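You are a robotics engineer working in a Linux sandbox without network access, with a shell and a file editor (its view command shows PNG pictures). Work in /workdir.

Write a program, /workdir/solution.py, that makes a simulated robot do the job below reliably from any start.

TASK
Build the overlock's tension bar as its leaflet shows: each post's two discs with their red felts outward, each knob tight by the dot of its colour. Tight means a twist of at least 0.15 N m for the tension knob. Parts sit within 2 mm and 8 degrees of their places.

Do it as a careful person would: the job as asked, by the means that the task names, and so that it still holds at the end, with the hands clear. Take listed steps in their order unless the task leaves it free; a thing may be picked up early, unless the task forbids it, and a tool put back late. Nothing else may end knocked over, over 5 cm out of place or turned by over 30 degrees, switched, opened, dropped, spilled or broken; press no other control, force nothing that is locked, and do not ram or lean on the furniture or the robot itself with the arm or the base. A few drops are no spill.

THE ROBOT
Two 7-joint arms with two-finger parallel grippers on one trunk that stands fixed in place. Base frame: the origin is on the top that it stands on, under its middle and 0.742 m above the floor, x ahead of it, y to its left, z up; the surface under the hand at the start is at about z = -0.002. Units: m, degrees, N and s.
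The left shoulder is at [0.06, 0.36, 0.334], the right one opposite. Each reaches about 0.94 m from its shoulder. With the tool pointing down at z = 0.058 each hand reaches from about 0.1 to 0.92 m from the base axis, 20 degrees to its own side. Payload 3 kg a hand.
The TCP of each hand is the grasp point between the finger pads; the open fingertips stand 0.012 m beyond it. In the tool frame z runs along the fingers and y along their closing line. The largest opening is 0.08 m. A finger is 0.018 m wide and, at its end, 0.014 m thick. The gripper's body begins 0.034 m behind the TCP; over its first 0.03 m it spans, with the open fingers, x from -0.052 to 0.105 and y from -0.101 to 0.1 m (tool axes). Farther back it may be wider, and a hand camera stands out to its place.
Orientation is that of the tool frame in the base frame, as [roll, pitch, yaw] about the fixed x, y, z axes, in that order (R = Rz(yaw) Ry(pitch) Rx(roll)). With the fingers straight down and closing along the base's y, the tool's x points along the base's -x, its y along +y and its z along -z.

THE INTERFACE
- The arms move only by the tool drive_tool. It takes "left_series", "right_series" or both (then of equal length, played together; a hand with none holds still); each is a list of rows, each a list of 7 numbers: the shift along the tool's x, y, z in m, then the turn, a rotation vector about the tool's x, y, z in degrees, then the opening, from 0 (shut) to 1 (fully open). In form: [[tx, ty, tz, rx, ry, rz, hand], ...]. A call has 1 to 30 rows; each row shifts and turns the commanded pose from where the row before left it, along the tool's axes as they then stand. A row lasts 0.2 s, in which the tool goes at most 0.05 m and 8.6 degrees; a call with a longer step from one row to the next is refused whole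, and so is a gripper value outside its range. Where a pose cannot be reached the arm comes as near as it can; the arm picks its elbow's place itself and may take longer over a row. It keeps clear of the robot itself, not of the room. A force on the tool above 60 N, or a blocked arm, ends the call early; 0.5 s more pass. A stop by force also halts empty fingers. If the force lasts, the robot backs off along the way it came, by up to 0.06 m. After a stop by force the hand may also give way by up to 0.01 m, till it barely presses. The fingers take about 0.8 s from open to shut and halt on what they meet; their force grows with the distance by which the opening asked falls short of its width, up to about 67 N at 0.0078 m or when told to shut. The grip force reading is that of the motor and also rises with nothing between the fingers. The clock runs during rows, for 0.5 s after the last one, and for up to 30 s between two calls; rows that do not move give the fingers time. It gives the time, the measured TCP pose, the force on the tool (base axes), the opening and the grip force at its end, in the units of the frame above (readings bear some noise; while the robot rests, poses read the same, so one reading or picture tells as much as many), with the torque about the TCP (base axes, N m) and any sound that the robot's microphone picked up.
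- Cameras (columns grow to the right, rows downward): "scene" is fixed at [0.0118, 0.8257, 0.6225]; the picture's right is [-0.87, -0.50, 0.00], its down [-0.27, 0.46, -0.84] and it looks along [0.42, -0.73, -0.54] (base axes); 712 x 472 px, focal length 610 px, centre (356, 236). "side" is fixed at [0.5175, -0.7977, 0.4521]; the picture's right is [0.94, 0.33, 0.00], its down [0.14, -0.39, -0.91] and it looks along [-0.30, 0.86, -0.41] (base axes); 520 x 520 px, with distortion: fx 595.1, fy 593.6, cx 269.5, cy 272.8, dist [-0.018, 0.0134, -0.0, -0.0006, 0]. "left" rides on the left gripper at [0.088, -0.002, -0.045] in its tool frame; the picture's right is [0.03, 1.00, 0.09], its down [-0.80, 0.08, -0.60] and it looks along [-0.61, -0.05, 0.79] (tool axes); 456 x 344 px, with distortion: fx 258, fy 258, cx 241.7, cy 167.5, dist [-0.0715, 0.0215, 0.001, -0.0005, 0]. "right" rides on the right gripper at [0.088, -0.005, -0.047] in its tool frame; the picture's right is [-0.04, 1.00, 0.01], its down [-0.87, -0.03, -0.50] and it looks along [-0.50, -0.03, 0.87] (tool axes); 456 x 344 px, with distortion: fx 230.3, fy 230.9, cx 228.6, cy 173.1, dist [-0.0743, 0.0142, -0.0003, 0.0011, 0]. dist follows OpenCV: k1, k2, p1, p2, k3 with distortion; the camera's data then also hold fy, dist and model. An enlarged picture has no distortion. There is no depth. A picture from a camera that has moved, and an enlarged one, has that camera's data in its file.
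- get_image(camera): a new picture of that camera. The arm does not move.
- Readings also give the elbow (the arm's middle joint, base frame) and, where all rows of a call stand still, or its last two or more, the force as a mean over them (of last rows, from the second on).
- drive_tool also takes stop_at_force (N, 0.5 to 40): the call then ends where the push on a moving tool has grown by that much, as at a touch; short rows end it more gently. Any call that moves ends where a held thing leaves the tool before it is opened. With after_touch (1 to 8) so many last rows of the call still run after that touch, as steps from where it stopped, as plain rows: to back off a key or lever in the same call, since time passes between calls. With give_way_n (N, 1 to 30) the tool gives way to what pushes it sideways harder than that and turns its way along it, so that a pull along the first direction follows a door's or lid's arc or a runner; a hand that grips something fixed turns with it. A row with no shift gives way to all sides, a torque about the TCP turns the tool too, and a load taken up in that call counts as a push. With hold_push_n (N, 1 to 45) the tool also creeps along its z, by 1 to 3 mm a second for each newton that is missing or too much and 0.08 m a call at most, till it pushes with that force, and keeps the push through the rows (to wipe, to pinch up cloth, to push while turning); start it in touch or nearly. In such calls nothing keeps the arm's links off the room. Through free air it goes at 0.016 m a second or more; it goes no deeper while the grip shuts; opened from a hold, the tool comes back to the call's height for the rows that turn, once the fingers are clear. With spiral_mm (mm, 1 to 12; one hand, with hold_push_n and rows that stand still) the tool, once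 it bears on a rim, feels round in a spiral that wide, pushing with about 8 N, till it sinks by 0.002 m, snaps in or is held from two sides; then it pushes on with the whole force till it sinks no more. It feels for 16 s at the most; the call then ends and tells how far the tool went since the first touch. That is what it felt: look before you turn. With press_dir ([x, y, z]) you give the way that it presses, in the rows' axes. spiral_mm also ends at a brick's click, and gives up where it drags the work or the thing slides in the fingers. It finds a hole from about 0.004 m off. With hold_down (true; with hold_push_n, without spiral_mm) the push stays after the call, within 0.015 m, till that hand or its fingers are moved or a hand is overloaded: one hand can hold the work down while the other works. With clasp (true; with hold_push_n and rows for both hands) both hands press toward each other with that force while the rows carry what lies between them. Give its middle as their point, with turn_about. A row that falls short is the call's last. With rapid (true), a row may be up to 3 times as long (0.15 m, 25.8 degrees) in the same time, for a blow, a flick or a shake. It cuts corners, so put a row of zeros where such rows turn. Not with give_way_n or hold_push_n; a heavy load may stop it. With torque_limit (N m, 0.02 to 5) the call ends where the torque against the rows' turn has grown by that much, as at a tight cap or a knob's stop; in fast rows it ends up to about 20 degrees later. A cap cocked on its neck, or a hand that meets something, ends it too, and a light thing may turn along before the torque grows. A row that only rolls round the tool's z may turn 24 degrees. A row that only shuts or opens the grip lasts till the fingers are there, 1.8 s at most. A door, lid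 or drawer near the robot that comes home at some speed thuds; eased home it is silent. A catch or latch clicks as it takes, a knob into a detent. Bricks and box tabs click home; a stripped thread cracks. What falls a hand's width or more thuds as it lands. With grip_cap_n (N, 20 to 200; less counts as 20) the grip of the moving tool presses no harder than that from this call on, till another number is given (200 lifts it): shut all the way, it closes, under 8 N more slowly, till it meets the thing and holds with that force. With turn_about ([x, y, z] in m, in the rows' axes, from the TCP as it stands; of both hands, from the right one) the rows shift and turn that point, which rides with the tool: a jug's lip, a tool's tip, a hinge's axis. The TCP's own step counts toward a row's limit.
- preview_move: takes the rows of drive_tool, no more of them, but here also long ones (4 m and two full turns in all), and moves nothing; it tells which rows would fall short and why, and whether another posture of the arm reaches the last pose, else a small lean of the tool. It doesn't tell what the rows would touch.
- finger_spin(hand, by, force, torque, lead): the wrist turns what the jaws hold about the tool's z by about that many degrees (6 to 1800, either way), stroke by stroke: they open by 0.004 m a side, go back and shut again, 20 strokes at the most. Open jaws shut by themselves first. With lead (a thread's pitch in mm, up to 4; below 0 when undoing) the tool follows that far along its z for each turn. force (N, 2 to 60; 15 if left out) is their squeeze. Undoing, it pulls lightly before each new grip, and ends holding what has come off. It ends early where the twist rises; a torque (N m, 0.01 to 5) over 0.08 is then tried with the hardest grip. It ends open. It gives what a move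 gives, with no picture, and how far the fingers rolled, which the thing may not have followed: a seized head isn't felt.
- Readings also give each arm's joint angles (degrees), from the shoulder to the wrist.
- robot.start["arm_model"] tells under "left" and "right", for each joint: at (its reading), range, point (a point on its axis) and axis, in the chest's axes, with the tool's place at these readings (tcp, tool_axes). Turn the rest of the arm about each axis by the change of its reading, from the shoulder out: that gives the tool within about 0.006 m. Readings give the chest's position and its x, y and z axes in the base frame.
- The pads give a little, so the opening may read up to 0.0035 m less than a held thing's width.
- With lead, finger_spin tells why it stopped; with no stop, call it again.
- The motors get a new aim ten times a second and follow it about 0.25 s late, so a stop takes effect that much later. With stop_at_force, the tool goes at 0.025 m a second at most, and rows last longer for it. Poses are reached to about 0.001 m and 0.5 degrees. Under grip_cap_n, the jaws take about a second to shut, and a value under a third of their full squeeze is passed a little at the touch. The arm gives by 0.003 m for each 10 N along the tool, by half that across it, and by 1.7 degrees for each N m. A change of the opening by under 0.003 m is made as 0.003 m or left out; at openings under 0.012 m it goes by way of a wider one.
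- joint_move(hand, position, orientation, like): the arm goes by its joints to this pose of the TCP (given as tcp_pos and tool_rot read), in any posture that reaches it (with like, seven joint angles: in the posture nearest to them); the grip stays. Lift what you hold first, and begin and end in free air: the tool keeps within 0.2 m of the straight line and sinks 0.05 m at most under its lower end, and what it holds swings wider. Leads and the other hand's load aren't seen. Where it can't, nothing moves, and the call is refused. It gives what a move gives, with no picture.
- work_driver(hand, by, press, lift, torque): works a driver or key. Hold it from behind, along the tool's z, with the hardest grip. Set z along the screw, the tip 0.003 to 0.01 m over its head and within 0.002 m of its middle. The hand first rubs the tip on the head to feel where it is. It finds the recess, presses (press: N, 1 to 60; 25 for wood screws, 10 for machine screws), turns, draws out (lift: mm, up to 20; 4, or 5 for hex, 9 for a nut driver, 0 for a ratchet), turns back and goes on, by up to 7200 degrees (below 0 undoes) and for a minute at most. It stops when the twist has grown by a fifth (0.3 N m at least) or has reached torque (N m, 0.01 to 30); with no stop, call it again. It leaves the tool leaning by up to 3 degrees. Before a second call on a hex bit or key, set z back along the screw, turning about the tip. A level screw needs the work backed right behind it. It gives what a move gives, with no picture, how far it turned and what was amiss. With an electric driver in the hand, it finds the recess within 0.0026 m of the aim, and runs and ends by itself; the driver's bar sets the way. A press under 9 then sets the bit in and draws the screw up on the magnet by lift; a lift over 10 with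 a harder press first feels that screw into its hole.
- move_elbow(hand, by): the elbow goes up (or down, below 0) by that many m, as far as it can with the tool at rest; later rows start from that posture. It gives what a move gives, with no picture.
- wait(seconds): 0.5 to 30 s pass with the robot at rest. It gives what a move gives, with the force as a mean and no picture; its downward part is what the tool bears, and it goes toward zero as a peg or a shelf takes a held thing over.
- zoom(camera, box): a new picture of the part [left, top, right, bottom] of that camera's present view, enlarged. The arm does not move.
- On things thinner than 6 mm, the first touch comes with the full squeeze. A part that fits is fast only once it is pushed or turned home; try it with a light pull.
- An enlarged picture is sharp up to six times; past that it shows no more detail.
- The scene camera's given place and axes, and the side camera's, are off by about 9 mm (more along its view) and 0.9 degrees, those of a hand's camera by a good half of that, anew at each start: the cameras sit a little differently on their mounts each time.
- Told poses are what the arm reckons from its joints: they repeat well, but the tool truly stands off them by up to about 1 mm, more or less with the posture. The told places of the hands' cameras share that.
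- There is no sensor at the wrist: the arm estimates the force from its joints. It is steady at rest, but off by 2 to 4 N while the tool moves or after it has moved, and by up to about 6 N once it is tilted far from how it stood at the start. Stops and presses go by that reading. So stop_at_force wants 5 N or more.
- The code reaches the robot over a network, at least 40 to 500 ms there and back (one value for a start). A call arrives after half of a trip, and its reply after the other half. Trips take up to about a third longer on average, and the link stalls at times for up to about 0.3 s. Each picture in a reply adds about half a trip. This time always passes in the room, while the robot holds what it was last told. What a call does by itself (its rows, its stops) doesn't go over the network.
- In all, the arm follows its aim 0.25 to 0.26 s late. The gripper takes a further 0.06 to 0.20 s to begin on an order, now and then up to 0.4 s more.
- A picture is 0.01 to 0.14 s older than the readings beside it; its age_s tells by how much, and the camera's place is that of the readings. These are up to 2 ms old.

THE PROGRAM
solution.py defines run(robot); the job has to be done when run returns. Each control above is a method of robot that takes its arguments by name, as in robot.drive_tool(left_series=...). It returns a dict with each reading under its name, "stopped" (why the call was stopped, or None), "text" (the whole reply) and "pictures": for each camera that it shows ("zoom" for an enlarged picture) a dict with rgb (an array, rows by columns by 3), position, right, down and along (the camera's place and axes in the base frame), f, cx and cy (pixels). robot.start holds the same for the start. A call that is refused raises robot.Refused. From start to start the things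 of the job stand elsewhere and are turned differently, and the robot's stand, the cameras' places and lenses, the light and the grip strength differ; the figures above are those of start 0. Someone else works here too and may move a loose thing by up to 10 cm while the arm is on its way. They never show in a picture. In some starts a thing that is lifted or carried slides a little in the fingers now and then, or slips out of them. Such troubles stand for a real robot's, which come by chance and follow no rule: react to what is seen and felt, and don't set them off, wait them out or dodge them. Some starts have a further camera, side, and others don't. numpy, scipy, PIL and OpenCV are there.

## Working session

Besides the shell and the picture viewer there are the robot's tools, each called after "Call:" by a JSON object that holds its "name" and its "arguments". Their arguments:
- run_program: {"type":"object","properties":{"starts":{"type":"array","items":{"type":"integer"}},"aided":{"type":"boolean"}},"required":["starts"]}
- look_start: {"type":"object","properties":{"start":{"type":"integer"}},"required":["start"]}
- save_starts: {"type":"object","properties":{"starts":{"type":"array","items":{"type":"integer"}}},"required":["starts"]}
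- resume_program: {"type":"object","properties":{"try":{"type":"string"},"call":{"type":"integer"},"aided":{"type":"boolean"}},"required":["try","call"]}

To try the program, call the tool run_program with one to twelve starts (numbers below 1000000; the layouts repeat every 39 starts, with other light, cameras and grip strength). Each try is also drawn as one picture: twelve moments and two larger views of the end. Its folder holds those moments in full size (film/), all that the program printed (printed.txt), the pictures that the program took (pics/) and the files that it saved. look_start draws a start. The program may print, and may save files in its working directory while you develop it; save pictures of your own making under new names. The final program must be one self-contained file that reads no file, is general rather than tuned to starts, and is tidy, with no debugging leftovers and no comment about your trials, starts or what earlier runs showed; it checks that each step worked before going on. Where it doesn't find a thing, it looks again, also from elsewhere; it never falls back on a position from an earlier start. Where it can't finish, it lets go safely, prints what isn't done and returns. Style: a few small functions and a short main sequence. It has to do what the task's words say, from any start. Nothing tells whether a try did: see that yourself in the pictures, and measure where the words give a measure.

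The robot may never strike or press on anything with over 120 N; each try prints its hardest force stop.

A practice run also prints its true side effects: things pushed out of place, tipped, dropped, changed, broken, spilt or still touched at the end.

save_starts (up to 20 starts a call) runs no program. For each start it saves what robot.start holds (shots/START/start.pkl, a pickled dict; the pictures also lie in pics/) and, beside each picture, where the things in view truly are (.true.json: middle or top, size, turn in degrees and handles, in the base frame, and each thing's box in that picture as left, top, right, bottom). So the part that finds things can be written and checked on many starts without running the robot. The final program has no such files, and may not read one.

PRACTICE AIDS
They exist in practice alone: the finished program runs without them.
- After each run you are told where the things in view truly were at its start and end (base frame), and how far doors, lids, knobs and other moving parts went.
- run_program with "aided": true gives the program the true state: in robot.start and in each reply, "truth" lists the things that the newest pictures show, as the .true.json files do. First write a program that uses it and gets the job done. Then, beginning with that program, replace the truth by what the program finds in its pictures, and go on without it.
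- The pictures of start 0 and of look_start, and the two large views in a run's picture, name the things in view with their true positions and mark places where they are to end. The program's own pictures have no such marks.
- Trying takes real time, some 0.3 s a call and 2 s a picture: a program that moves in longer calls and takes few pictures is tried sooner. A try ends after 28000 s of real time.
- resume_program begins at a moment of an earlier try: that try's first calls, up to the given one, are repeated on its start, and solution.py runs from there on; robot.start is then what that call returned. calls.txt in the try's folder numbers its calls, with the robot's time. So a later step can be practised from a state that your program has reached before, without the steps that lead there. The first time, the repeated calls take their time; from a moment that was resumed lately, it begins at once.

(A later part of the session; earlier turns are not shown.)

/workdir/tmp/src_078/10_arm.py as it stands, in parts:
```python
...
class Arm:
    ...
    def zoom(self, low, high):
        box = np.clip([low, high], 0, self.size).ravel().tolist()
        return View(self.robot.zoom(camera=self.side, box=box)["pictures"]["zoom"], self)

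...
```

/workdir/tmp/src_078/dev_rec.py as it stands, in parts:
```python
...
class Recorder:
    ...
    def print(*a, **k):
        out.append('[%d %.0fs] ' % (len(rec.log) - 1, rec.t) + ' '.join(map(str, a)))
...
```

View /workdir/tmp/a.png

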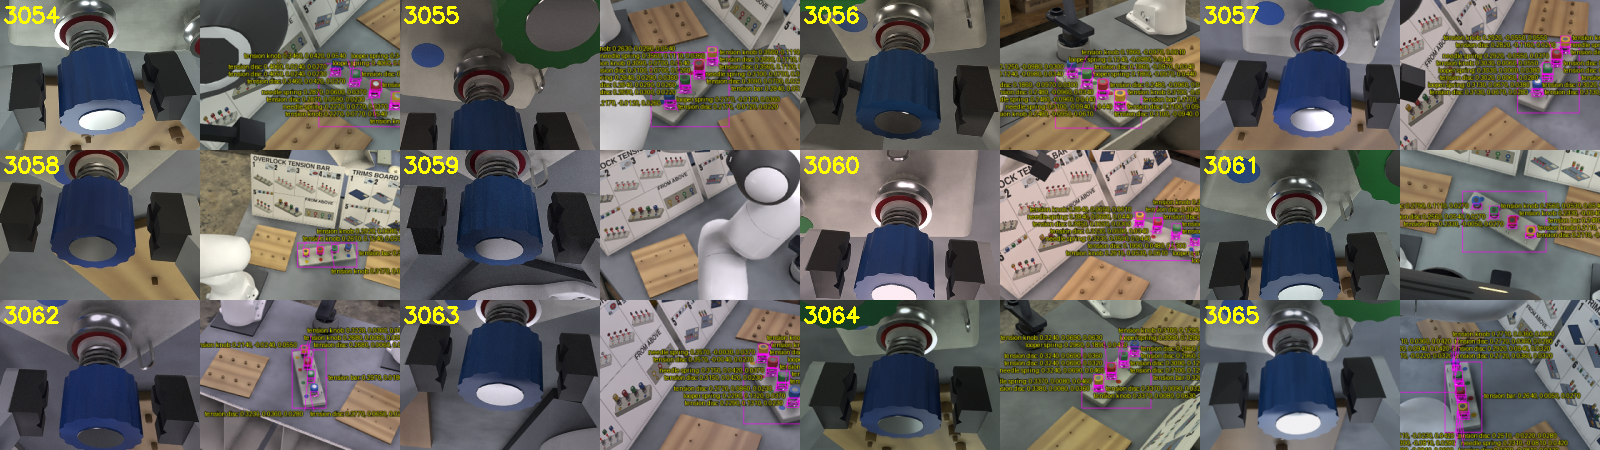

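Call:
{"name": "run_program", "arguments": {"starts": [3066,3067,3080,3047,3050,3042,3043,3045,3053,3069,3075,3076]}}

```text
start 3066: the program ran to its end; ended at 2382 s after 1319 calls; force stops 0; side effects: none; picture: runs/080_start3066/film.png
truly, at the start (base frame, m): tension bar middle [0.272, -0.032, 0.023], turned -85.0 degrees; tension disc middle [0.31, -0.273, 0.011], turned -58.0 degrees; tension disc middle [0.398, -0.254, 0.011], turned 111.0 degrees; needle spring middle [0.474, -0.267, 0.0], turned 57.0 degrees; tension disc middle [0.409, -0.304, 0.011], turned -66.0 degrees; tension disc middle [0.321, -0.323, 0.011], turned 91.0 degrees; needle spring middle [0.308, 0.232, 0.008], turned 86.0 degrees; tension disc middle [0.332, -0.375, 0.011], turned -82.0 degrees; tension disc middle [0.421, -0.355, 0.011], turned 89.0 degrees; looper spring middle [0.347, 0.341, 0.008], turned 97.0 degrees; tension disc middle [0.431, -0.406, 0.011], turned 113.0 degrees; tension disc middle [0.344, -0.426, 0.011], turned 81.0 degrees; looper spring middle [0.317, -0.195, 0.0], turned -70.0 degrees; tension knob middle [0.427, 0.253, 0.01], turned -59.0 degrees; tension knob middle [0.423, 0.37, 0.01], turned -109.0 degrees; tension knob middle [0.328, 0.292, 0.01], turned -29.0 degrees
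truly, at the end (base frame, m): tension bar middle [0.248, -0.046, 0.023], turned -24.0 degrees; tension disc middle [0.221, -0.031, 0.024], turned -47.0 degrees; tension disc middle [0.165, -0.005, 0.028], turned -63.0 degrees; needle spring middle [0.221, -0.031, 0.038], turned 134.0 degrees; tension disc middle [0.334, -0.081, 0.024], turned -163.0 degrees; tension disc middle [0.277, -0.056, 0.028], turned 94.0 degrees; needle spring middle [0.165, -0.005, 0.038], turned -136.0 degrees; tension disc middle [0.165, -0.005, 0.024], turned -54.0 degrees; tension disc middle [0.334, -0.081, 0.028], turned 93.0 degrees; looper spring middle [0.277, -0.056, 0.038], turned -138.0 degrees; tension disc middle [0.277, -0.056, 0.024], turned 133.0 degrees; tension disc middle [0.221, -0.031, 0.028], turned -5.0 degrees; looper spring middle [0.334, -0.081, 0.038], turned -109.0 degrees; tension knob middle [0.165, -0.005, 0.056], turned -27.0 degrees; tension knob middle [0.221, -0.031, 0.056], turned -101.0 degrees; tension knob middle [0.278, -0.056, 0.056], turned -175.0 degrees
the lower disc on the green post: the right arm stopped: stopped in row 13 (right hand): the held thing left the tool; the commanded pose is now the measured one
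the upper disc on the red post: the right arm stopped: stopped in row 10 (right hand): the held thing left the tool; the commanded pose is now the measured one
the upper disc on the blue post: the left arm stopped: stopped in row 6 (left hand): the held thing left the tool; the commanded pose is now the measured one
the upper disc on the blue post: it is no longer where it was
the upper disc on the blue post: it lies differently
the black spring on the red post: the right arm stopped: stopped in row 18 (right hand): the held thing left the tool; the commanded pose is now the measured one
the blue knob on the blue post: the bar is no longer where it was

start 3067: the program ran to its end; ended at 1619 s after 795 calls; force stops 0; side effects: none; picture: runs/080_start3067/film.png
truly, at the start (base frame, m): tension bar middle [0.238, 0.066, 0.021], turned 153.0 degrees; tension disc middle [0.206, 0.418, 0.009], turned -86.0 degrees; tension disc middle [0.296, 0.415, 0.009], turned 91.0 degrees; needle spring middle [0.288, -0.364, 0.006], turned -116.0 degrees; tension disc middle [0.294, 0.363, 0.009], turned 85.0 degrees; tension disc middle [0.204, 0.365, 0.009], turned 95.0 degrees; needle spring middle [0.444, -0.176, 0.006], turned 106.0 degrees; tension disc middle [0.203, 0.313, 0.009], turned -82.0 degrees; tension disc middle [0.293, 0.311, 0.009], turned 97.0 degrees; looper spring middle [0.279, -0.228, 0.006], turned 164.0 degrees; tension disc middle [0.291, 0.259, 0.009], turned -77.0 degrees; tension disc middle [0.201, 0.262, 0.009], turned -93.0 degrees; looper spring middle [0.334, -0.331, 0.006], turned -5.0 degrees; tension knob middle [0.443, -0.249, 0.008], turned 29.0 degrees; tension knob middle [0.384, -0.176, 0.008],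 turned -153.0 degrees; tension knob middle [0.354, -0.239, 0.008], turned 119.0 degrees
truly, at the end (base frame, m): tension bar middle [0.236, 0.062, 0.021], turned 153.0 degrees; tension disc middle [0.152, 0.103, 0.026], turned -26.0 degrees; needle spring middle [0.263, 0.046, 0.036], turned -112.0 degrees; tension disc middle [0.153, 0.103, 0.022], turned 28.0 degrees; needle spring middle [0.318, 0.017, 0.036], turned 171.0 degrees; tension disc middle [0.318, 0.017, 0.026], turned 40.0 degrees; looper spring middle [0.153, 0.103, 0.036], turned 0.0 degrees; tension disc middle [0.318, 0.017, 0.022], turned -134.0 degrees; tension disc middle [0.207, 0.074, 0.026], turned -148.0 degrees; looper spring middle [0.207, 0.074, 0.036], turned -139.0 degrees; tension knob middle [0.318, 0.017, 0.053], turned 170.0 degrees; tension knob middle [0.263, 0.046, 0.053], turned -76.0 degrees; tension knob middle [0.208, 0.074, 0.053], turned -161.0 degrees; tension knob middle [0.152, 0.102, 0.053], turned -74.0 degrees

start 3080: the program ran to its end; ended at 1468 s after 749 calls; force stops 0; side effects: none; picture: runs/080_start3080/film.png
truly, at the start (base frame, m): tension bar middle [0.316, 0.027, 0.029], turned -2.0 degrees; tension disc middle [0.399, 0.336, 0.018], turned -131.0 degrees; tension disc middle [0.482, 0.299, 0.018], turned -113.0 degrees; needle spring middle [0.323, -0.269, 0.015], turned -120.0 degrees; tension disc middle [0.46, 0.252, 0.018], turned 61.0 degrees; tension disc middle [0.378, 0.288, 0.018], turned -121.0 degrees; needle spring middle [0.326, -0.222, 0.015], turned -78.0 degrees; tension disc middle [0.357, 0.241, 0.018], turned -95.0 degrees; tension disc middle [0.439, 0.204, 0.018], turned 73.0 degrees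; looper spring middle [0.412, -0.268, 0.015], turned 88.0 degrees; tension disc middle [0.418, 0.157, 0.018], turned -112.0 degrees; tension disc middle [0.336, 0.194, 0.018], turned 85.0 degrees; looper spring middle [0.209, -0.297, 0.007], turned 82.0 degrees; tension knob middle [0.357, -0.313, 0.016], turned -37.0 degrees; tension knob middle [0.38, -0.254, 0.016], turned -79.0 degrees; tension knob middle [0.373, -0.215, 0.016], turned 107.0 degrees
truly, at the end (base frame, m): tension bar middle [0.315, 0.023, 0.029], turned -2.0 degrees; tension disc middle [0.283, 0.027, 0.031], turned -161.0 degrees; tension disc middle [0.408, 0.023, 0.035], turned -147.0 degrees; needle spring middle [0.222, 0.028, 0.045], turned -107.0 degrees; tension disc middle [0.408, 0.023, 0.031], turned 11.0 degrees; tension disc middle [0.283, 0.027, 0.035], turned -155.0 degrees; needle spring middle [0.283, 0.027, 0.045], turned -52.0 degrees; tension disc middle [0.222, 0.029, 0.031], turned -115.0 degrees; tension disc middle [0.345, 0.025, 0.035], turned 41.0 degrees; looper spring middle [0.345, 0.025, 0.045], turned 175.0 degrees; tension disc middle [0.345, 0.025, 0.031], turned -128.0 degrees; tension disc middle [0.222, 0.029, 0.035], turned 65.0 degrees; looper spring middle [0.408, 0.023, 0.045], turned 143.0 degrees; tension knob middle [0.222, 0.029, 0.062], turned 95.0 degrees; tension knob middle [0.284, 0.027, 0.062], turned -17.0 degrees; tension knob middle [0.346, 0.025, 0.062], turned -147.0 degrees
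the white spring on the green post: it lies differently

start 3047: the program ran to its end; ended at 1651 s after 757 calls; force stops 0; side effects: none; picture: runs/080_start3047/film.png
truly, at the start (base frame, m): tension bar middle [0.332, 0.037, 0.021], turned -103.0 degrees; tension disc middle [0.252, 0.414, 0.009], turned -72.0 degrees; tension disc middle [0.334, 0.453, 0.009], turned -64.0 degrees; needle spring middle [0.518, -0.069, -0.002], turned -149.0 degrees; tension disc middle [0.356, 0.406, 0.009], turned -81.0 degrees; tension disc middle [0.275, 0.367, 0.009], turned -71.0 degrees; needle spring middle [0.474, -0.283, 0.006], turned 101.0 degrees; tension disc middle [0.297, 0.32, 0.009], turned -73.0 degrees; tension disc middle [0.378, 0.358, 0.009], turned 110.0 degrees; looper spring middle [0.343, -0.3, 0.006], turned 76.0 degrees; tension disc middle [0.401, 0.312, 0.009], turned -70.0 degrees; tension disc middle [0.319, 0.273, 0.009], turned 133.0 degrees; looper spring middle [0.433, -0.146, 0.006], turned -114.0 degrees; tension knob middle [0.515, -0.201, 0.008], turned 3.0 degrees; tension knob middle [0.404, -0.197, 0.008], turned 178.0 degrees; tension knob middle [0.444, -0.228, 0.008], turned 63.0 degrees
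truly, at the end (base frame, m): tension bar middle [0.334, 0.041, 0.021], turned -104.0 degrees; tension disc middle [0.345, 0.071, 0.022], turned 87.0 degrees; tension disc middle [0.314, -0.05, 0.026], turned -126.0 degrees; needle spring middle [0.36, 0.13, 0.036], turned 12.0 degrees; tension disc middle [0.314, -0.05, 0.022], turned -155.0 degrees; tension disc middle [0.36, 0.13, 0.026], turned -26.0 degrees; needle spring middle [0.345, 0.07, 0.036], turned 177.0 degrees; tension disc middle [0.36, 0.13, 0.022], turned -28.0 degrees; tension disc middle [0.345, 0.07, 0.026], turned 142.0 degrees; looper spring middle [0.314, -0.05, 0.036], turned -13.0 degrees; tension disc middle [0.33, 0.01, 0.022], turned -42.0 degrees; tension disc middle [0.33, 0.011, 0.026], turned -179.0 degrees; looper spring middle [0.33, 0.01, 0.036], turned -24.0 degrees; tension knob middle [0.36, 0.13, 0.054], turned -122.0 degrees; tension knob middle [0.345, 0.07, 0.054], turned -16.0 degrees; tension knob middle [0.33, 0.01, 0.054], turned -96.0 degrees

start 3050: the program ran to its end; ended at 1637 s after 1041 calls; force stops 0; side effects: none; picture: runs/080_start3050/film.png
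truly, at the start (base frame, m): tension bar middle [0.211, 0.11, 0.027], turned -82.0 degrees; tension disc middle [0.216, 0.483, 0.015], turned 68.0 degrees; tension disc middle [0.304, 0.465, 0.015], turned -105.0 degrees; needle spring middle [0.264, -0.286, 0.012], turned -75.0 degrees; tension disc middle [0.293, 0.414, 0.015], turned 83.0 degrees; tension disc middle [0.205, 0.432, 0.015], turned 94.0 degrees; needle spring middle [0.361, -0.248, 0.012], turned 161.0 degrees; tension disc middle [0.194, 0.381, 0.015], turned -110.0 degrees; tension disc middle [0.282, 0.363, 0.015], turned 83.0 degrees; looper spring middle [0.263, -0.204, 0.012], turned 105.0 degrees; tension disc middle [0.271, 0.311, 0.015], turned -128.0 degrees; tension disc middle [0.183, 0.33, 0.015], turned 69.0 degrees; looper spring middle [0.258, -0.143, 0.012], turned 63.0 degrees; tension knob middle [0.435, -0.24, 0.014], turned 141.0 degrees; tension knob middle [0.441, -0.097, 0.006], turned -89.0 degrees; tension knob middle [0.424, -0.284, 0.014], turned 87.0 degrees
truly, at the end (base frame, m): tension bar middle [0.137, 0.139, 0.027], turned -136.0 degrees; tension disc middle [0.117, 0.115, 0.028], turned -9.0 degrees; tension disc middle [0.117, 0.115, 0.032], turned 162.0 degrees; needle spring middle [0.162, 0.159, 0.042], turned -153.0 degrees; tension disc middle [0.207, 0.201, 0.028], turned 8.0 degrees; tension disc middle [0.207, 0.201, 0.032], turned 47.0 degrees; needle spring middle [0.207, 0.202, 0.042], turned -110.0 degrees; tension disc middle [0.162, 0.159, 0.028], turned -178.0 degrees; tension disc middle [0.162, 0.159, 0.032], turned 116.0 degrees; looper spring middle [0.117, 0.115, 0.042], turned 116.0 degrees; tension disc middle [0.073, 0.073,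 0.028], turned -114.0 degrees; tension disc middle [0.072, 0.073, 0.032], turned 37.0 degrees; looper spring middle [0.072, 0.073, 0.042], turned -43.0 degrees; tension knob middle [0.207, 0.201, 0.06], turned -11.0 degrees; tension knob middle [0.441, -0.097, 0.006], turned -89.0 degrees; tension knob middle [0.424, -0.284, 0.014], turned 87.0 degrees
the black spring on the red post: it is no longer where it was
tightening the yellow knob: it is not tight yet
tightening the yellow knob: the bar is not to be seen
tightening the yellow knob: the bar is not to be seen
tightening the yellow knob: the bar is not to be seen
tightening the yellow knob: the bar is not to be seen
tightening the yellow knob: the bar is not to be seen
tightening the yellow knob: the bar is not to be seen
tightening the yellow knob: the bar is not to be seen
tightening the yellow knob: the bar is not to be seen
tightening the yellow knob: the bar is not to be seen
tightening the yellow knob: the bar is not to be seen
tightening the yellow knob: the bar is not to be seen
tightening the yellow knob: the bar is not to be seen
tightening the yellow knob: the bar is not to be seen
tightening the yellow knob: the bar is not to be seen
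tightening the yellow knob: the bar is not to be seen
tightening the yellow knob: the bar is not to be seen
tightening the yellow knob: the bar is not to be seen
tightening the yellow knob: the bar is not to be seen
tightening the yellow knob: the bar is not to be seen
tightening the yellow knob: the bar is not to be seen
tightening the yellow knob: the bar is not to be seen
tightening the yellow knob: the bar is not to be seen
tightening the yellow knob: the bar is not to be seen
Giving up: tightening the yellow knob failed again and again. Not done: tightening the yellow knob, the red knob on the red post, tightening the red knob, the green knob on the green post, tightening the green knob, the blue knob on the blue post, tightening the blue knob

start 3042: the program ran to its end; ended at 2060 s after 898 calls; force stops 0; side effects: none; picture: runs/080_start3042/film.png
truly, at the start (base frame, m): tension bar middle [0.214, 0.026, 0.028], turned 81.0 degrees; tension disc middle [0.351, -0.134, 0.017], turned -83.0 degrees; tension disc middle [0.439, -0.117, 0.017], turned 107.0 degrees; needle spring middle [0.391, 0.36, 0.014], turned -153.0 degrees; tension disc middle [0.449, -0.168, 0.017], turned -70.0 degrees; tension disc middle [0.361, -0.185, 0.017], turned 99.0 degrees; needle spring middle [0.234, 0.327, 0.014], turned 43.0 degrees; tension disc middle [0.371, -0.237, 0.017], turned -80.0 degrees; tension disc middle [0.46, -0.219, 0.017], turned -91.0 degrees; looper spring middle [0.227, 0.255, 0.014], turned -56.0 degrees; tension disc middle [0.469, -0.27, 0.017], turned 97.0 degrees; tension disc middle [0.381, -0.287, 0.017], turned -86.0 degrees; looper spring middle [0.455, -0.312, 0.006], turned 19.0 degrees; tension knob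 middle [0.34, 0.347, 0.015], turned -105.0 degrees; tension knob middle [0.356, 0.299, 0.015], turned 167.0 degrees; tension knob middle [0.282, 0.378, 0.015], turned 3.0 degrees
truly, at the end (base frame, m): tension bar middle [0.217, 0.024, 0.028], turned 80.0 degrees; tension disc middle [0.208, -0.006, 0.029], turned -167.0 degrees; tension disc middle [0.209, -0.006, 0.033], turned 37.0 degrees; needle spring middle [0.197, -0.066, 0.043], turned 31.0 degrees; tension disc middle [0.231, 0.116, 0.029], turned 56.0 degrees; tension disc middle [0.197, -0.066, 0.033], turned 10.0 degrees; needle spring middle [0.209, -0.006, 0.043], turned 59.0 degrees; tension disc middle [0.197, -0.067, 0.029], turned -168.0 degrees; tension disc middle [0.23, 0.116, 0.033], turned 63.0 degrees; looper spring middle [0.23, 0.116, 0.043], turned -34.0 degrees; tension disc middle [0.219, 0.055, 0.029], turned -137.0 degrees; tension disc middle [0.22, 0.055, 0.033], turned 22.0 degrees; looper spring middle [0.219, 0.055, 0.043], turned 149.0 degrees; tension knob middle [0.197, -0.067, 0.061], turned 6.0 degrees; tension knob middle [0.208, -0.006, 0.061], turned -35.0 degrees; tension knob middle [0.219, 0.055, 0.061], turned 175.0 degrees
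the upper disc on the blue post: the right arm stopped: stopped in row 5 (right hand): the held thing left the tool; the commanded pose is now the measured one
the upper disc on the blue post: something keeps the fingers from it
the upper disc on the blue post: something keeps the fingers from it

start 3043: the program ran to its end; ended at 1563 s after 753 calls; force stops 0; side effects: none; picture: runs/080_start3043/film.png
truly, at the start (base frame, m): tension bar middle [0.357, 0.027, 0.025], turned 19.0 degrees; tension disc middle [0.366, -0.109, 0.014], turned 96.0 degrees; tension disc middle [0.454, -0.086, 0.014], turned -69.0 degrees; needle spring middle [0.373, 0.476, 0.011], turned 123.0 degrees; tension disc middle [0.468, -0.137, 0.014], turned 78.0 degrees; tension disc middle [0.38, -0.159, 0.014], turned 97.0 degrees; needle spring middle [0.263, 0.34, 0.011], turned 11.0 degrees; tension disc middle [0.393, -0.21, 0.014], turned -78.0 degrees; tension disc middle [0.481, -0.187, 0.014], turned 88.0 degrees; looper spring middle [0.238, 0.312, 0.011], turned 134.0 degrees; tension disc middle [0.493, -0.237, 0.014], turned -60.0 degrees; tension disc middle [0.406, -0.259, 0.014], turned -85.0 degrees; looper spring middle [0.373, -0.315, 0.003], turned 39.0 degrees; tension knob middle [0.317, 0.403, 0.013], turned -24.0 degrees; tension knob middle [0.428, -0.082, 0.013], turned 36.0 degrees; tension knob middle [0.413, 0.309, 0.013], turned 106.0 degrees
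truly, at the end (base frame, m): tension bar middle [0.354, 0.028, 0.025], turned 19.0 degrees; tension disc middle [0.265, 0.0, 0.027], turned 116.0 degrees; tension disc middle [0.441, 0.06, 0.031], turned 41.0 degrees; needle spring middle [0.324, 0.02, 0.041], turned 50.0 degrees; tension disc middle [0.382, 0.04, 0.027], turned 113.0 degrees; tension disc middle [0.324, 0.021, 0.031], turned 131.0 degrees; needle spring middle [0.265, 0.0, 0.041], turned -58.0 degrees; tension disc middle [0.324, 0.02, 0.027], turned -46.0 degrees; tension disc middle [0.382, 0.041, 0.031], turned 133.0 degrees; looper spring middle [0.441, 0.061, 0.041], turned 107.0 degrees; tension disc middle [0.44, 0.061, 0.027], turned 21.0 degrees; tension disc middle [0.265, 0.0, 0.031], turned -37.0 degrees; looper spring middle [0.383, 0.041, 0.041], turned 86.0 degrees; tension knob middle [0.265, 0.0, 0.058], turned 162.0 degrees; tension knob middle [0.323, 0.02, 0.058], turned -125.0 degrees; tension knob middle [0.382, 0.041, 0.058], turned 126.0 degrees

start 3045: the program ran to its end; ended at 1715 s after 825 calls; force stops 0; side effects: none; picture: runs/080_start3045/film.png
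truly, at the start (base frame, m): tension bar middle [0.25, 0.09, 0.028], turned 6.0 degrees; tension disc middle [0.352, -0.217, 0.016], turned -91.0 degrees; tension disc middle [0.442, -0.222, 0.016], turned -83.0 degrees; needle spring middle [0.226, 0.269, 0.013], turned -43.0 degrees; tension disc middle [0.438, -0.274, 0.016], turned -99.0 degrees; tension disc middle [0.349, -0.269, 0.016], turned -101.0 degrees; needle spring middle [0.347, 0.314, 0.013], turned -96.0 degrees; tension disc middle [0.346, -0.321, 0.016], turned 85.0 degrees; tension disc middle [0.436, -0.326, 0.016], turned -109.0 degrees; looper spring middle [0.372, 0.178, 0.013], turned -53.0 degrees; tension disc middle [0.433, -0.377, 0.016], turned 89.0 degrees; tension disc middle [0.343, -0.372, 0.016], turned 107.0 degrees; looper spring middle [0.3, -0.418, 0.005], turned 57.0 degrees; tension knob middle [0.409, 0.23, 0.015], turned 148.0 degrees; tension knob middle [0.348, 0.223, 0.015], turned 23.0 degrees; tension knob middle [0.292, 0.281, 0.015], turned 51.0 degrees
truly, at the end (base frame, m): tension bar middle [0.247, 0.086, 0.028], turned 6.0 degrees; tension disc middle [0.155, 0.079, 0.029], turned -77.0 degrees; tension disc middle [0.34, 0.099, 0.033], turned -16.0 degrees; needle spring middle [0.216, 0.087, 0.043], turned -62.0 degrees; tension disc middle [0.278, 0.092, 0.029], turned -61.0 degrees; tension disc middle [0.216, 0.087, 0.033], turned -169.0 degrees; needle spring middle [0.155, 0.08, 0.043], turned -122.0 degrees; tension disc middle [0.216, 0.087, 0.029], turned 46.0 degrees; tension disc middle [0.278, 0.093, 0.033], turned -64.0 degrees; looper spring middle [0.278, 0.093, 0.043], turned -105.0 degrees; tension disc middle [0.339, 0.099, 0.029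], turned 141.0 degrees; tension disc middle [0.154, 0.08, 0.033], turned -6.0 degrees; looper spring middle [0.34, 0.098, 0.043], turned 13.0 degrees; tension knob middle [0.154, 0.08, 0.06], turned -151.0 degrees; tension knob middle [0.216, 0.086, 0.06], turned 107.0 degrees; tension knob middle [0.278, 0.092, 0.06], turned 119.0 degrees
the white spring on the green post: it slipped out of the fingers

start 3053: the program ran to its end; ended at 1620 s after 720 calls; force stops 0; side effects: none; picture: runs/080_start3053/film.png
truly, at the start (base frame, m): tension bar middle [0.325, 0.014, 0.026], turned 95.0 degrees; tension disc middle [0.37, -0.168, 0.014], turned -75.0 degrees; tension disc middle [0.459, -0.158, 0.014], turned 80.0 degrees; needle spring middle [0.366, 0.337, 0.011], turned -161.0 degrees; tension disc middle [0.465, -0.209, 0.014], turned -88.0 degrees; tension disc middle [0.376, -0.22, 0.014], turned 89.0 degrees; needle spring middle [0.303, -0.228, 0.003], turned -45.0 degrees; tension disc middle [0.383, -0.272, 0.014], turned -101.0 degrees; tension disc middle [0.472, -0.261, 0.014], turned 103.0 degrees; looper spring middle [0.404, 0.31, 0.011], turned 100.0 degrees; tension disc middle [0.477, -0.312, 0.014], turned -99.0 degrees; tension disc middle [0.389, -0.323, 0.014], turned 101.0 degrees; looper spring middle [0.394, -0.366, 0.003], turned 31.0 degrees; tension knob middle [0.315, 0.326, 0.013], turned -22.0 degrees; tension knob middle [0.307, 0.365, 0.013], turned 10.0 degrees; tension knob middle [0.337, 0.278, 0.013], turned -26.0 degrees
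truly, at the end (base frame, m): tension bar middle [0.325, 0.013, 0.026], turned 94.0 degrees; tension disc middle [0.329, -0.08, 0.027], turned -155.0 degrees; tension disc middle [0.316, 0.106, 0.031], turned -141.0 degrees; needle spring middle [0.324, -0.018, 0.041], turned -110.0 degrees; tension disc middle [0.316, 0.106, 0.027], turned 52.0 degrees; tension disc middle [0.328, -0.079, 0.031], turned 25.0 degrees; needle spring middle [0.328, -0.08, 0.041], turned -111.0 degrees; tension disc middle [0.324, -0.018, 0.027], turned 27.0 degrees; tension disc middle [0.324, -0.018, 0.031], turned -110.0 degrees; looper spring middle [0.316, 0.106, 0.041], turned -62.0 degrees; tension disc middle [0.32, 0.044, 0.027], turned 43.0 degrees; tension disc middle [0.32, 0.044, 0.031], turned -107.0 degrees; looper spring middle [0.32, 0.043, 0.041], turned 160.0 degrees; tension knob middle [0.329, -0.08, 0.059], turned -45.0 degrees; tension knob middle [0.324, -0.018, 0.059], turned 155.0 degrees; tension knob middle [0.32, 0.044, 0.059], turned 133.0 degrees

start 3069: the program ran to its end; ended at 1892 s after 973 calls; force stops 0; side effects: none; picture: runs/080_start3069/film.png
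truly, at the start (base frame, m): tension bar middle [0.259, 0.016, 0.027], turned -177.0 degrees; tension disc middle [0.293, 0.379, 0.016], turned 81.0 degrees; tension disc middle [0.383, 0.377, 0.016], turned -71.0 degrees; needle spring middle [0.271, -0.195, 0.013], turned 154.0 degrees; tension disc middle [0.382, 0.325, 0.016], turned 100.0 degrees; tension disc middle [0.292, 0.327, 0.016], turned 92.0 degrees; needle spring middle [0.439, -0.133, 0.005], turned -52.0 degrees; tension disc middle [0.292, 0.275, 0.016], turned 80.0 degrees; tension disc middle [0.381, 0.273, 0.016], turned 80.0 degrees; looper spring middle [0.258, -0.356, 0.005], turned -107.0 degrees; tension disc middle [0.38, 0.221, 0.016], turned 84.0 degrees; tension disc middle [0.29, 0.223, 0.016], turned 112.0 degrees; looper spring middle [0.338, -0.209, 0.013], turned -132.0 degrees; tension knob middle [0.445, -0.229, 0.014], turned 23.0 degrees; tension knob middle [0.369, -0.136, 0.012], turned 71.0 degrees; tension knob middle [0.441, -0.343, 0.014], turned 144.0 degrees
truly, at the end (base frame, m): tension bar middle [0.256, 0.012, 0.027], turned -176.0 degrees; tension disc middle [0.164, 0.002, 0.033], turned 132.0 degrees; tension disc middle [0.225, 0.007, 0.033], turned -124.0 degrees; needle spring middle [0.349, 0.015, 0.043], turned -173.0 degrees; tension disc middle [0.349, 0.015, 0.029], turned 59.0 degrees; tension disc middle [0.163, 0.002, 0.029], turned -20.0 degrees; needle spring middle [0.287, 0.011, 0.043], turned -140.0 degrees; tension disc middle [0.287, 0.011, 0.029], turned 53.0 degrees; tension disc middle [0.287, 0.011, 0.033], turned 38.0 degrees; looper spring middle [0.163, 0.002, 0.043], turned -64.0 degrees; tension disc middle [0.226, 0.006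, 0.029], turned 42.0 degrees; tension disc middle [0.35, 0.015, 0.033], turned 84.0 degrees; looper spring middle [0.226, 0.006, 0.043], turned -173.0 degrees; tension knob middle [0.349, 0.015, 0.06], turned -173.0 degrees; tension knob middle [0.287, 0.011, 0.06], turned -179.0 degrees; tension knob middle [0.225, 0.007, 0.06], turned -87.0 degrees

start 3075: the program ran to its end; ended at 1406 s after 686 calls; force stops 0; side effects: none; picture: runs/080_start3075/film.png
truly, at the start (base frame, m): tension bar middle [0.273, -0.013, 0.025], turned 38.0 degrees; tension disc middle [0.364, -0.211, 0.013], turned -98.0 degrees; tension disc middle [0.454, -0.203, 0.013], turned -94.0 degrees; needle spring middle [0.524, -0.25, 0.002], turned 169.0 degrees; tension disc middle [0.459, -0.254, 0.013], turned -76.0 degrees; tension disc middle [0.369, -0.263, 0.013], turned 109.0 degrees; needle spring middle [0.317, -0.181, 0.002], turned -22.0 degrees; tension disc middle [0.374, -0.314, 0.013], turned -77.0 degrees; tension disc middle [0.464, -0.306, 0.013], turned 77.0 degrees; looper spring middle [0.219, 0.201, 0.01], turned -6.0 degrees; tension disc middle [0.468, -0.357, 0.013], turned 82.0 degrees; tension disc middle [0.379, -0.366, 0.013], turned 84.0 degrees; looper spring middle [0.21, 0.278, 0.01], turned 109.0 degrees; tension knob middle [0.378, 0.377, 0.012], turned 114.0 degrees; tension knob middle [0.321, 0.256, 0.012], turned 72.0 degrees; tension knob middle [0.296, 0.212, 0.012], turned 96.0 degrees
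truly, at the end (base frame, m): tension bar middle [0.27, -0.01, 0.025], turned 36.0 degrees; tension disc middle [0.193, -0.063, 0.026], turned -46.0 degrees; tension disc middle [0.343, 0.047, 0.03], turned -30.0 degrees; needle spring middle [0.244, -0.026, 0.04], turned -78.0 degrees; tension disc middle [0.294, 0.011, 0.026], turned -11.0 degrees; tension disc middle [0.193, -0.063, 0.03], turned 159.0 degrees; needle spring middle [0.194, -0.062, 0.04], turned 28.0 degrees; tension disc middle [0.243, -0.025, 0.026], turned -11.0 degrees; tension disc middle [0.294, 0.011, 0.03], turned 144.0 degrees; looper spring middle [0.343, 0.047, 0.04], turned 1.0 degrees; tension disc middle [0.344, 0.047, 0.026], turned 162.0 degrees; tension disc middle [0.243, -0.026, 0.03], turned 164.0 degrees; looper spring middle [0.293, 0.011, 0.04], turned 85.0 degrees; tension knob middle [0.193, -0.063, 0.058], turned 159.0 degrees; tension knob middle [0.243, -0.026, 0.058], turned -172.0 degrees; tension knob middle [0.293, 0.011, 0.058], turned -150.0 degrees

start 3076: the program ran to its end; ended at 2409 s after 1215 calls; force stops 0; side effects: none; picture: runs/080_start3076/film.png
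truly, at the start (base frame, m): tension bar middle [0.266, 0.107, 0.022], turned -62.0 degrees; tension disc middle [0.168, 0.479, 0.011], turned 96.0 degrees; tension disc middle [0.256, 0.495, 0.011], turned -84.0 degrees; needle spring middle [0.266, -0.062, 0.0], turned 11.0 degrees; tension disc middle [0.266, 0.444, 0.011], turned -70.0 degrees; tension disc middle [0.177, 0.427, 0.011], turned -66.0 degrees; needle spring middle [0.418, -0.182, 0.008], turned -120.0 degrees; tension disc middle [0.187, 0.376, 0.011], turned 103.0 degrees; tension disc middle [0.275, 0.393, 0.011], turned 87.0 degrees; looper spring middle [0.305, -0.265, 0.0], turned 167.0 degrees; tension disc middle [0.285, 0.342, 0.011], turned 93.0 degrees; tension disc middle [0.197, 0.325, 0.011], turned -73.0 degrees; looper spring middle [0.504, -0.232, 0.0], turned 14.0 degrees; tension knob middle [0.36, -0.162, 0.009], turned -108.0 degrees; tension knob middle [0.461, -0.14, 0.009], turned 117.0 degrees; tension knob middle [0.453, -0.243, 0.006], turned 160.0 degrees
truly, at the end (base frame, m): tension bar middle [0.264, 0.107, 0.022], turned -62.0 degrees; tension disc middle [0.31, 0.026, 0.024], turned 79.0 degrees; tension disc middle [0.31, 0.026, 0.028], turned -43.0 degrees; needle spring middle [0.252, 0.135, 0.038], turned 140.0 degrees; tension disc middle [0.223, 0.19, 0.024], turned -12.0 degrees; needle spring middle [0.223, 0.19, 0.038], turned 11.0 degrees; tension disc middle [0.281, 0.081, 0.024], turned 162.0 degrees; tension disc middle [0.223, 0.191, 0.028], turned -138.0 degrees; looper spring middle [0.281, 0.081, 0.038], turned 137.0 degrees; tension disc middle [0.252, 0.135, 0.024], turned -31.0 degrees; tension disc middle [0.281, 0.081, 0.028], turned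 148.0 degrees; looper spring middle [0.31, 0.026, 0.038], turned -84.0 degrees; tension knob middle [0.223, 0.19, 0.055], turned 54.0 degrees; tension knob middle [0.252, 0.135, 0.055], turned -155.0 degrees; tension knob middle [0.282, 0.081, 0.055], turned -173.0 degrees; tension knob middle [0.311, 0.026, 0.055], turned -21.0 degrees
the black spring on the red post: it had to be stood upright first
the black spring on the red post: it lies differently
the black spring on the red post: it had to be stood upright first
the black spring on the red post: it lies differently
the white spring on the green post: it had to be stood upright first
the white spring on the green post: it lies differently
the white spring on the blue post: it had to be stood upright first
the yellow knob on the yellow post: the right arm stopped: stopped in row 6 (right hand): the held thing left the tool; the commanded pose is now the measured one
the green knob on the green post: something keeps the fingers from it
the green knob on the green post: it does not sit on its post
```

```bash
cd /workdir && cat tools/pics.py; ls runs/080_start3066/pics | tail -60 | grep png | tr '\n' ' '; echo; grep -n -E "finger_spin" runs/080_start3066/calls.txt; echo; grep -n -E "finger_spin" runs/080_start3050/calls.txt; ls runs/080_start3050/pics | grep png | tail -330 | head -60 | tr '\n' ' '; ls runs/080_start3050/pics | wc -l; cat runs/080_start3050/pics/$(ls runs/080_start3050/pics | grep json | tail -1)
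```

```text
import sys,glob,json; sys.path.insert(0,'/workdir/tools')
from dev import *
d=sys.argv[1]; fs=sorted(glob.glob(d+'/pics/*.png'),key=lambda f:int(f.split('/')[-1].split('_')[0]))
num=lambda f:int(f.split('/')[-1].split('_')[0])
sel=[]
for a in sys.argv[2:]:
    if a.startswith('last'): sel+=fs[-int(a[4:]):]
    else: sel+=[f for f in fs if int(a.split('-')[0])<=num(f)<=int(a.split('-')[-1])]
ims=[]
for f in sel:
    j=json.load(open(f[:-3]+'json')); print(num(f),j['position'],j['along'])
    ims.append(bgr(cv2.resize(cv2.imread(f)[...,::-1],(400,300)),num(f)))
mont(ims,'/workdir/tmp/a.png',min(4,len(ims)))
914_zoom.png 917_zoom.png 918_zoom.png 919_zoom.png 920_zoom.png 921_zoom.png 923_zoom.png 924_zoom.png 925_zoom.png 930_zoom.png 932_zoom.png 937_zoom.png 944_zoom.png 953_zoom.png 956_zoom.png 957_zoom.png 958_zoom.png 959_zoom.png 962_zoom.png 965_zoom.png 970_zoom.png 975_zoom.png 977_zoom.png 982_zoom.png 985_zoom.png 986_zoom.png 987_zoom.png 988_zoom.png 991_zoom.png 998_zoom.png 
1102:1102 1493.9 s finger_spin
1106:1106 1556.1 s finger_spin
1110:1110 1613.7 s finger_spin
1162:1162 1724.3 s finger_spin
1166:1166 1779.1 s finger_spin
1170:1170 1840.3 s finger_spin
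1218:1218 1955.7 s finger_spin
1222:1222 2011.0 s finger_spin
1228:1228 2040.8 s finger_spin
1232:1232 2098.8 s finger_spin
1238:1238 2130.5 s finger_spin
1299:1299 2244.6 s finger_spin
1303:1303 2300.1 s finger_spin
1307:1307 2362.5 s finger_spin

618:618 912.2 s finger_spin
622:622 965.5 s finger_spin
626:626 1015.6 s finger_spin
1058_zoom.png 105_zoom.png 1063_zoom.png 1064_zoom.png 1065_zoom.png 1067_zoom.png 1069_zoom.png 106_zoom.png 1071_zoom.png 1073_zoom.png 1078_zoom.png 1079_zoom.png 107_zoom.png 1080_zoom.png 1082_zoom.png 1084_zoom.png 1086_zoom.png 1088_zoom.png 108_zoom.png 1093_zoom.png 1094_zoom.png 1095_zoom.png 1097_zoom.png 1099_zoom.png 109_zoom.png 1101_zoom.png 1103_zoom.png 110_zoom.png 117_zoom.png 118_zoom.png 119_zoom.png 120_zoom.png 121_zoom.png 124_zoom.png 125_zoom.png 126_zoom.png 127_zoom.png 128_zoom.png 129_zoom.png 130_zoom.png 132_zoom.png 133_zoom.png 135_zoom.png 136_zoom.png 137_zoom.png 161_zoom.png 162_zoom.png 163_zoom.png 164_zoom.png 165_zoom.png 168_zoom.png 169_zoom.png 170_zoom.png 171_zoom.png 172_zoom.png 173_zoom.png 175_zoom.png 176_zoom.png 177_zoom.png 178_zoom.png 854
{"position": [0.2672, -0.2011, 0.3665], "right": [-0.0216, 0.9994, 0.025], "down": [0.9951, 0.019, 0.0969], "along": [0.0964, 0.0269, -0.995], "f": 246.9, "cx": 223.2, "cy": 173.9, "age_s": 0.03}
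```

View /workdir/runs/080_start3066/film.png

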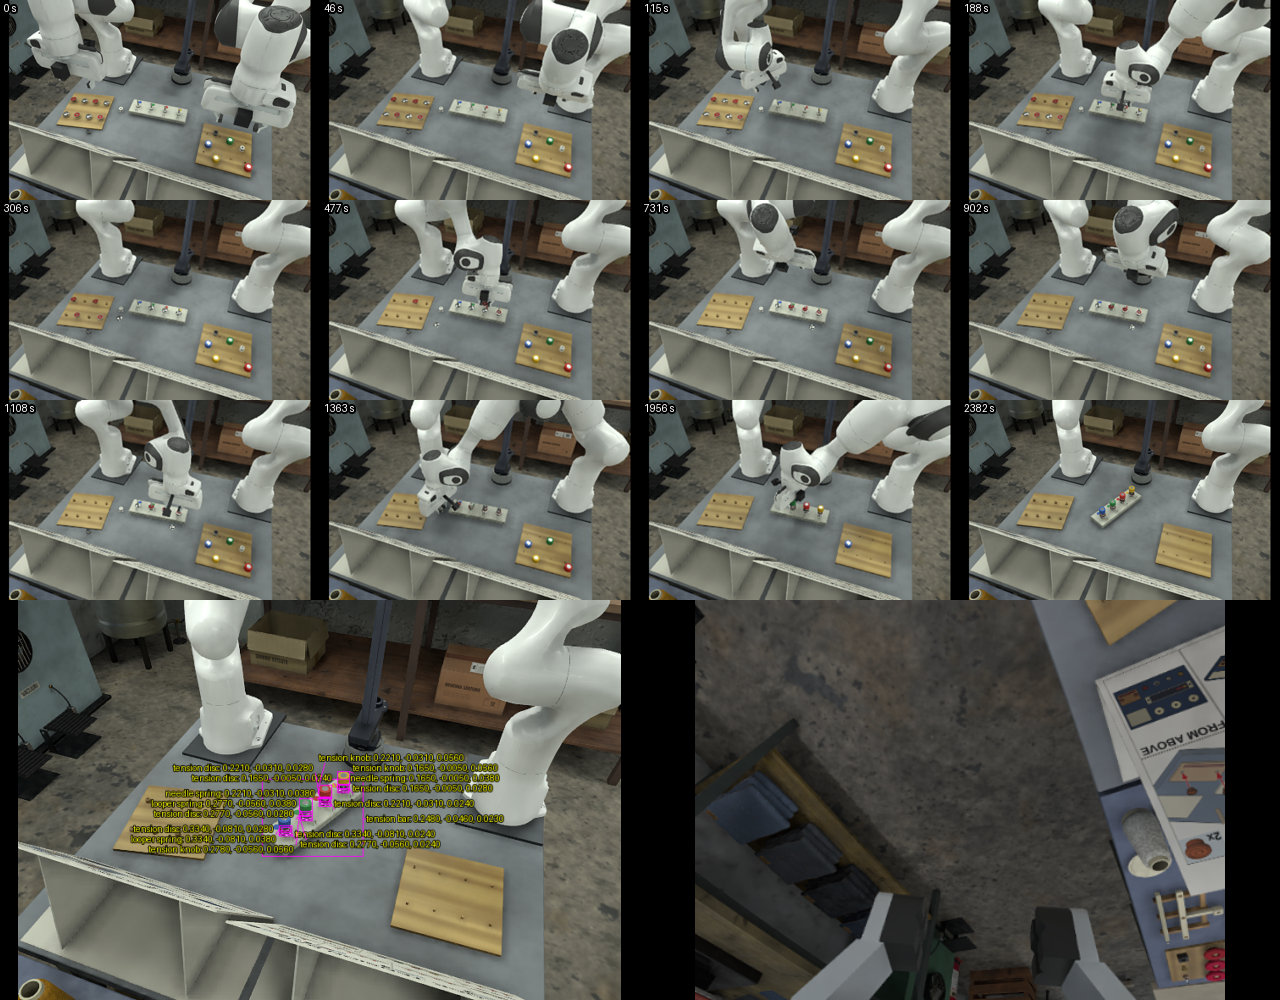

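```bash
cd /workdir && sed -n 1208,1262p runs/080_start3066/calls.txt | tr '\n' ';'; echo; python - <<'E'
import glob
for s,calls in (('3066',(1215,1262)),('3050',(612,700))):
    d='runs/080_start'+s
    nums=sorted(int(f.split('/')[-1].split('_')[0]) for f in glob.glob(d+'/pics/*zoom.png'))
    zs=[int(l.split()[0]) for l in open(d+'/calls.txt') if 'zoom' in l]
    print(len(nums),len(zs),[(z,n) for z,n in zip(zs,nums) if calls[0]<=z<=calls[1]])
E
sed -n 612,700p runs/080_start3050/calls.txt | tr '\n' ';'
```

```text
1208 1900.2 s drive_tool;1209 1900.4 s preview_move;1210 1905.8 s drive_tool;1211 1906.0 s zoom;1212 1906.2 s zoom;1213 1906.4 s zoom;1214 1906.6 s zoom;1215 1907.1 s zoom;1216 1908.6 s drive_tool;1217 1911.9 s drive_tool;1218 1955.7 s finger_spin;1219 1956.8 s drive_tool;1220 1956.9 s zoom;1221 1958.1 s drive_tool;1222 2011.0 s finger_spin;1223 2012.1 s drive_tool;1224 2012.2 s zoom;1225 2014.2 s drive_tool;1226 2015.5 s drive_tool;1227 2017.3 s drive_tool;1228 2040.8 s finger_spin;1229 2042.2 s drive_tool;1230 2042.3 s zoom;1231 2043.9 s drive_tool;1232 2098.8 s finger_spin;1233 2099.8 s drive_tool;1234 2099.9 s zoom;1235 2101.6 s drive_tool;1236 2102.9 s drive_tool;1237 2104.7 s drive_tool;1238 2130.5 s finger_spin;1239 2131.5 s drive_tool;1240 2131.7 s zoom;1241 2134.1 s drive_tool;1242 2135.3 s drive_tool;1243 2136.6 s drive_tool;1244 2139.6 s drive_tool;1245 2141.2 s drive_tool;1246 2142.3 s drive_tool;1247 2143.9 s drive_tool;1248 2144.1 s preview_move;1249 2147.0 s drive_tool;1250 2147.2 s zoom;1251 2150.8 s drive_tool;1252 2150.9 s zoom;1253 2153.0 s drive_tool;1254 2155.2 s drive_tool;1255 2156.5 s drive_tool;1256 2158.5 s drive_tool;1257 2158.6 s zoom;1258 2158.9 s preview_move;1259 2163.0 s drive_tool;1260 2163.1 s zoom;1261 2163.4 s zoom;1262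 2163.6 s zoom;
691 691 [(1215, 1283), (1220, 1289), (1224, 1293), (1230, 1299), (1234, 1304), (1240, 1310), (1250, 1320), (1252, 1322), (1257, 1327), (1260, 1330), (1261, 1331), (1262, 1332)]
421 421 [(612, 674), (613, 675), (614, 676), (615, 677), (620, 683), (624, 688), (628, 693), (636, 701), (637, 702), (638, 703), (647, 712), (648, 713), (649, 714), (650, 715), (681, 747), (682, 748), (683, 749), (685, 751), (687, 753), (689, 755), (691, 757), (696, 763), (697, 764), (698, 765)]
612 855.7 s zoom;613 855.9 s zoom;614 856.1 s zoom;615 856.5 s zoom;616 858.3 s drive_tool;617 861.3 s drive_tool;618 912.2 s finger_spin;619 913.3 s drive_tool;620 913.4 s zoom;621 914.6 s drive_tool;622 965.5 s finger_spin;623 967.1 s drive_tool;624 967.2 s zoom;625 968.4 s drive_tool;626 1015.6 s finger_spin;627 1016.6 s drive_tool;628 1016.8 s zoom;629 1019.1 s drive_tool;630 1020.1 s drive_tool;631 1021.4 s drive_tool;632 1024.4 s drive_tool;633 1026.5 s drive_tool;634 1027.5 s drive_tool;635 1029.2 s drive_tool;636 1029.3 s zoom;637 1029.5 s zoom;638 1029.7 s zoom;639 1031.4 s drive_tool;640 1032.8 s drive_tool;641 1033.9 s drive_tool;642 1040.5 s drive_tool;643 1041.4 s drive_tool;644 1041.5 s preview_move;645 1048.2 s drive_tool;646 1049.0 s drive_tool;647 1049.1 s zoom;648 1049.3 s zoom;649 1049.5 s zoom;650 1049.8 s zoom;651 1054.8 s drive_tool;652 1056.0 s drive_tool;653 1059.1 s drive_tool;654 1061.2 s drive_tool;655 1062.2 s drive_tool;656 1063.4 s drive_tool;657 1064.8 s drive_tool;658 1067.9 s drive_tool;659 1069.5 s drive_tool;660 1070.6 s drive_tool;661 1072.0 s drive_tool;662 1073.2 s drive_tool;663 1076.2 s drive_tool;664 1078.1 s drive_tool;665 1079.1 s drive_tool;666 1080.6 s drive_tool;667 1081.8 s drive_tool;668 1084.8 s drive_tool;669 1086.5 s drive_tool;670 1087.5 s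 drive_tool;671 1088.5 s drive_tool;672 1090.0 s drive_tool;673 1091.0 s drive_tool;674 1097.7 s drive_tool;675 1098.7 s drive_tool;676 1099.9 s drive_tool;677 1101.0 s drive_tool;678 1101.1 s preview_move;679 1108.1 s drive_tool;680 1108.9 s drive_tool;681 1109.0 s zoom;682 1109.2 s zoom;683 1109.4 s zoom;684 1112.9 s drive_tool;685 1113.0 s zoom;686 1115.3 s drive_tool;687 1115.4 s zoom;688 1117.8 s drive_tool;689 1117.9 s zoom;690 1121.4 s drive_tool;691 1121.5 s zoom;692 1123.2 s drive_tool;693 1124.2 s drive_tool;694 1124.4 s preview_move;695 1131.2 s drive_tool;696 1131.4 s zoom;697 1131.6 s zoom;698 1131.8 s zoom;699 1134.7 s drive_tool;700 1135.8 s move_elbow;
```

```bash
cd /workdir && python tools/pics.py runs/080_start3066 1283-1310 1330-1331 && cp tmp/a.png tmp/b.png && python tools/pics.py runs/080_start3050 693 701 712 747 751 753 755 757
```

```text
1283 [0.3049, 0.0334, 0.1453] [-0.1018, -0.5366, -0.8377]
1289 [0.2477, -0.1443, 0.1092] [0.1174, 0.5247, -0.8431]
1293 [0.2458, -0.1417, 0.1079] [0.1287, 0.5227, -0.8428]
1299 [0.3456, -0.0013, 0.1037] [-0.3925, -0.3766, -0.8392]
1304 [0.3498, 0.0002, 0.1023] [-0.3989, -0.3687, -0.8396]
1310 [0.2982, 0.0301, 0.1062] [-0.0659, -0.5379, -0.8404]
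1330 [0.3758, -0.1182, 0.1389] [-0.532, -0.0736, -0.8435]
1331 [0.3758, -0.1182, 0.1388] [-0.5321, -0.0736, -0.8435]
693 [0.2403, 0.1211, 0.1045] [-0.2006, 0.4955, -0.8451]
701 [0.2918, 0.1946, 0.1347] [-0.5373, 0.042, -0.8423]
712 [0.29, 0.1841, 0.1437] [-0.5265, 0.1194, -0.8418]
747 [0.1906, 0.116, 0.1443] [0.1183, 0.5317, -0.8386]
751 [0.2959, -0.0807, 0.3675] [0.0932, 0.0218, -0.9954]
753 [0.2465, -0.0008, 0.3669] [0.0931, 0.022, -0.9954]
755 [0.3276, 0.0991, 0.3669] [0.0932, 0.0217, -0.9954]
757 [0.2664, -0.2005, 0.3679] [0.0906, 0.0233, -0.9956]
```

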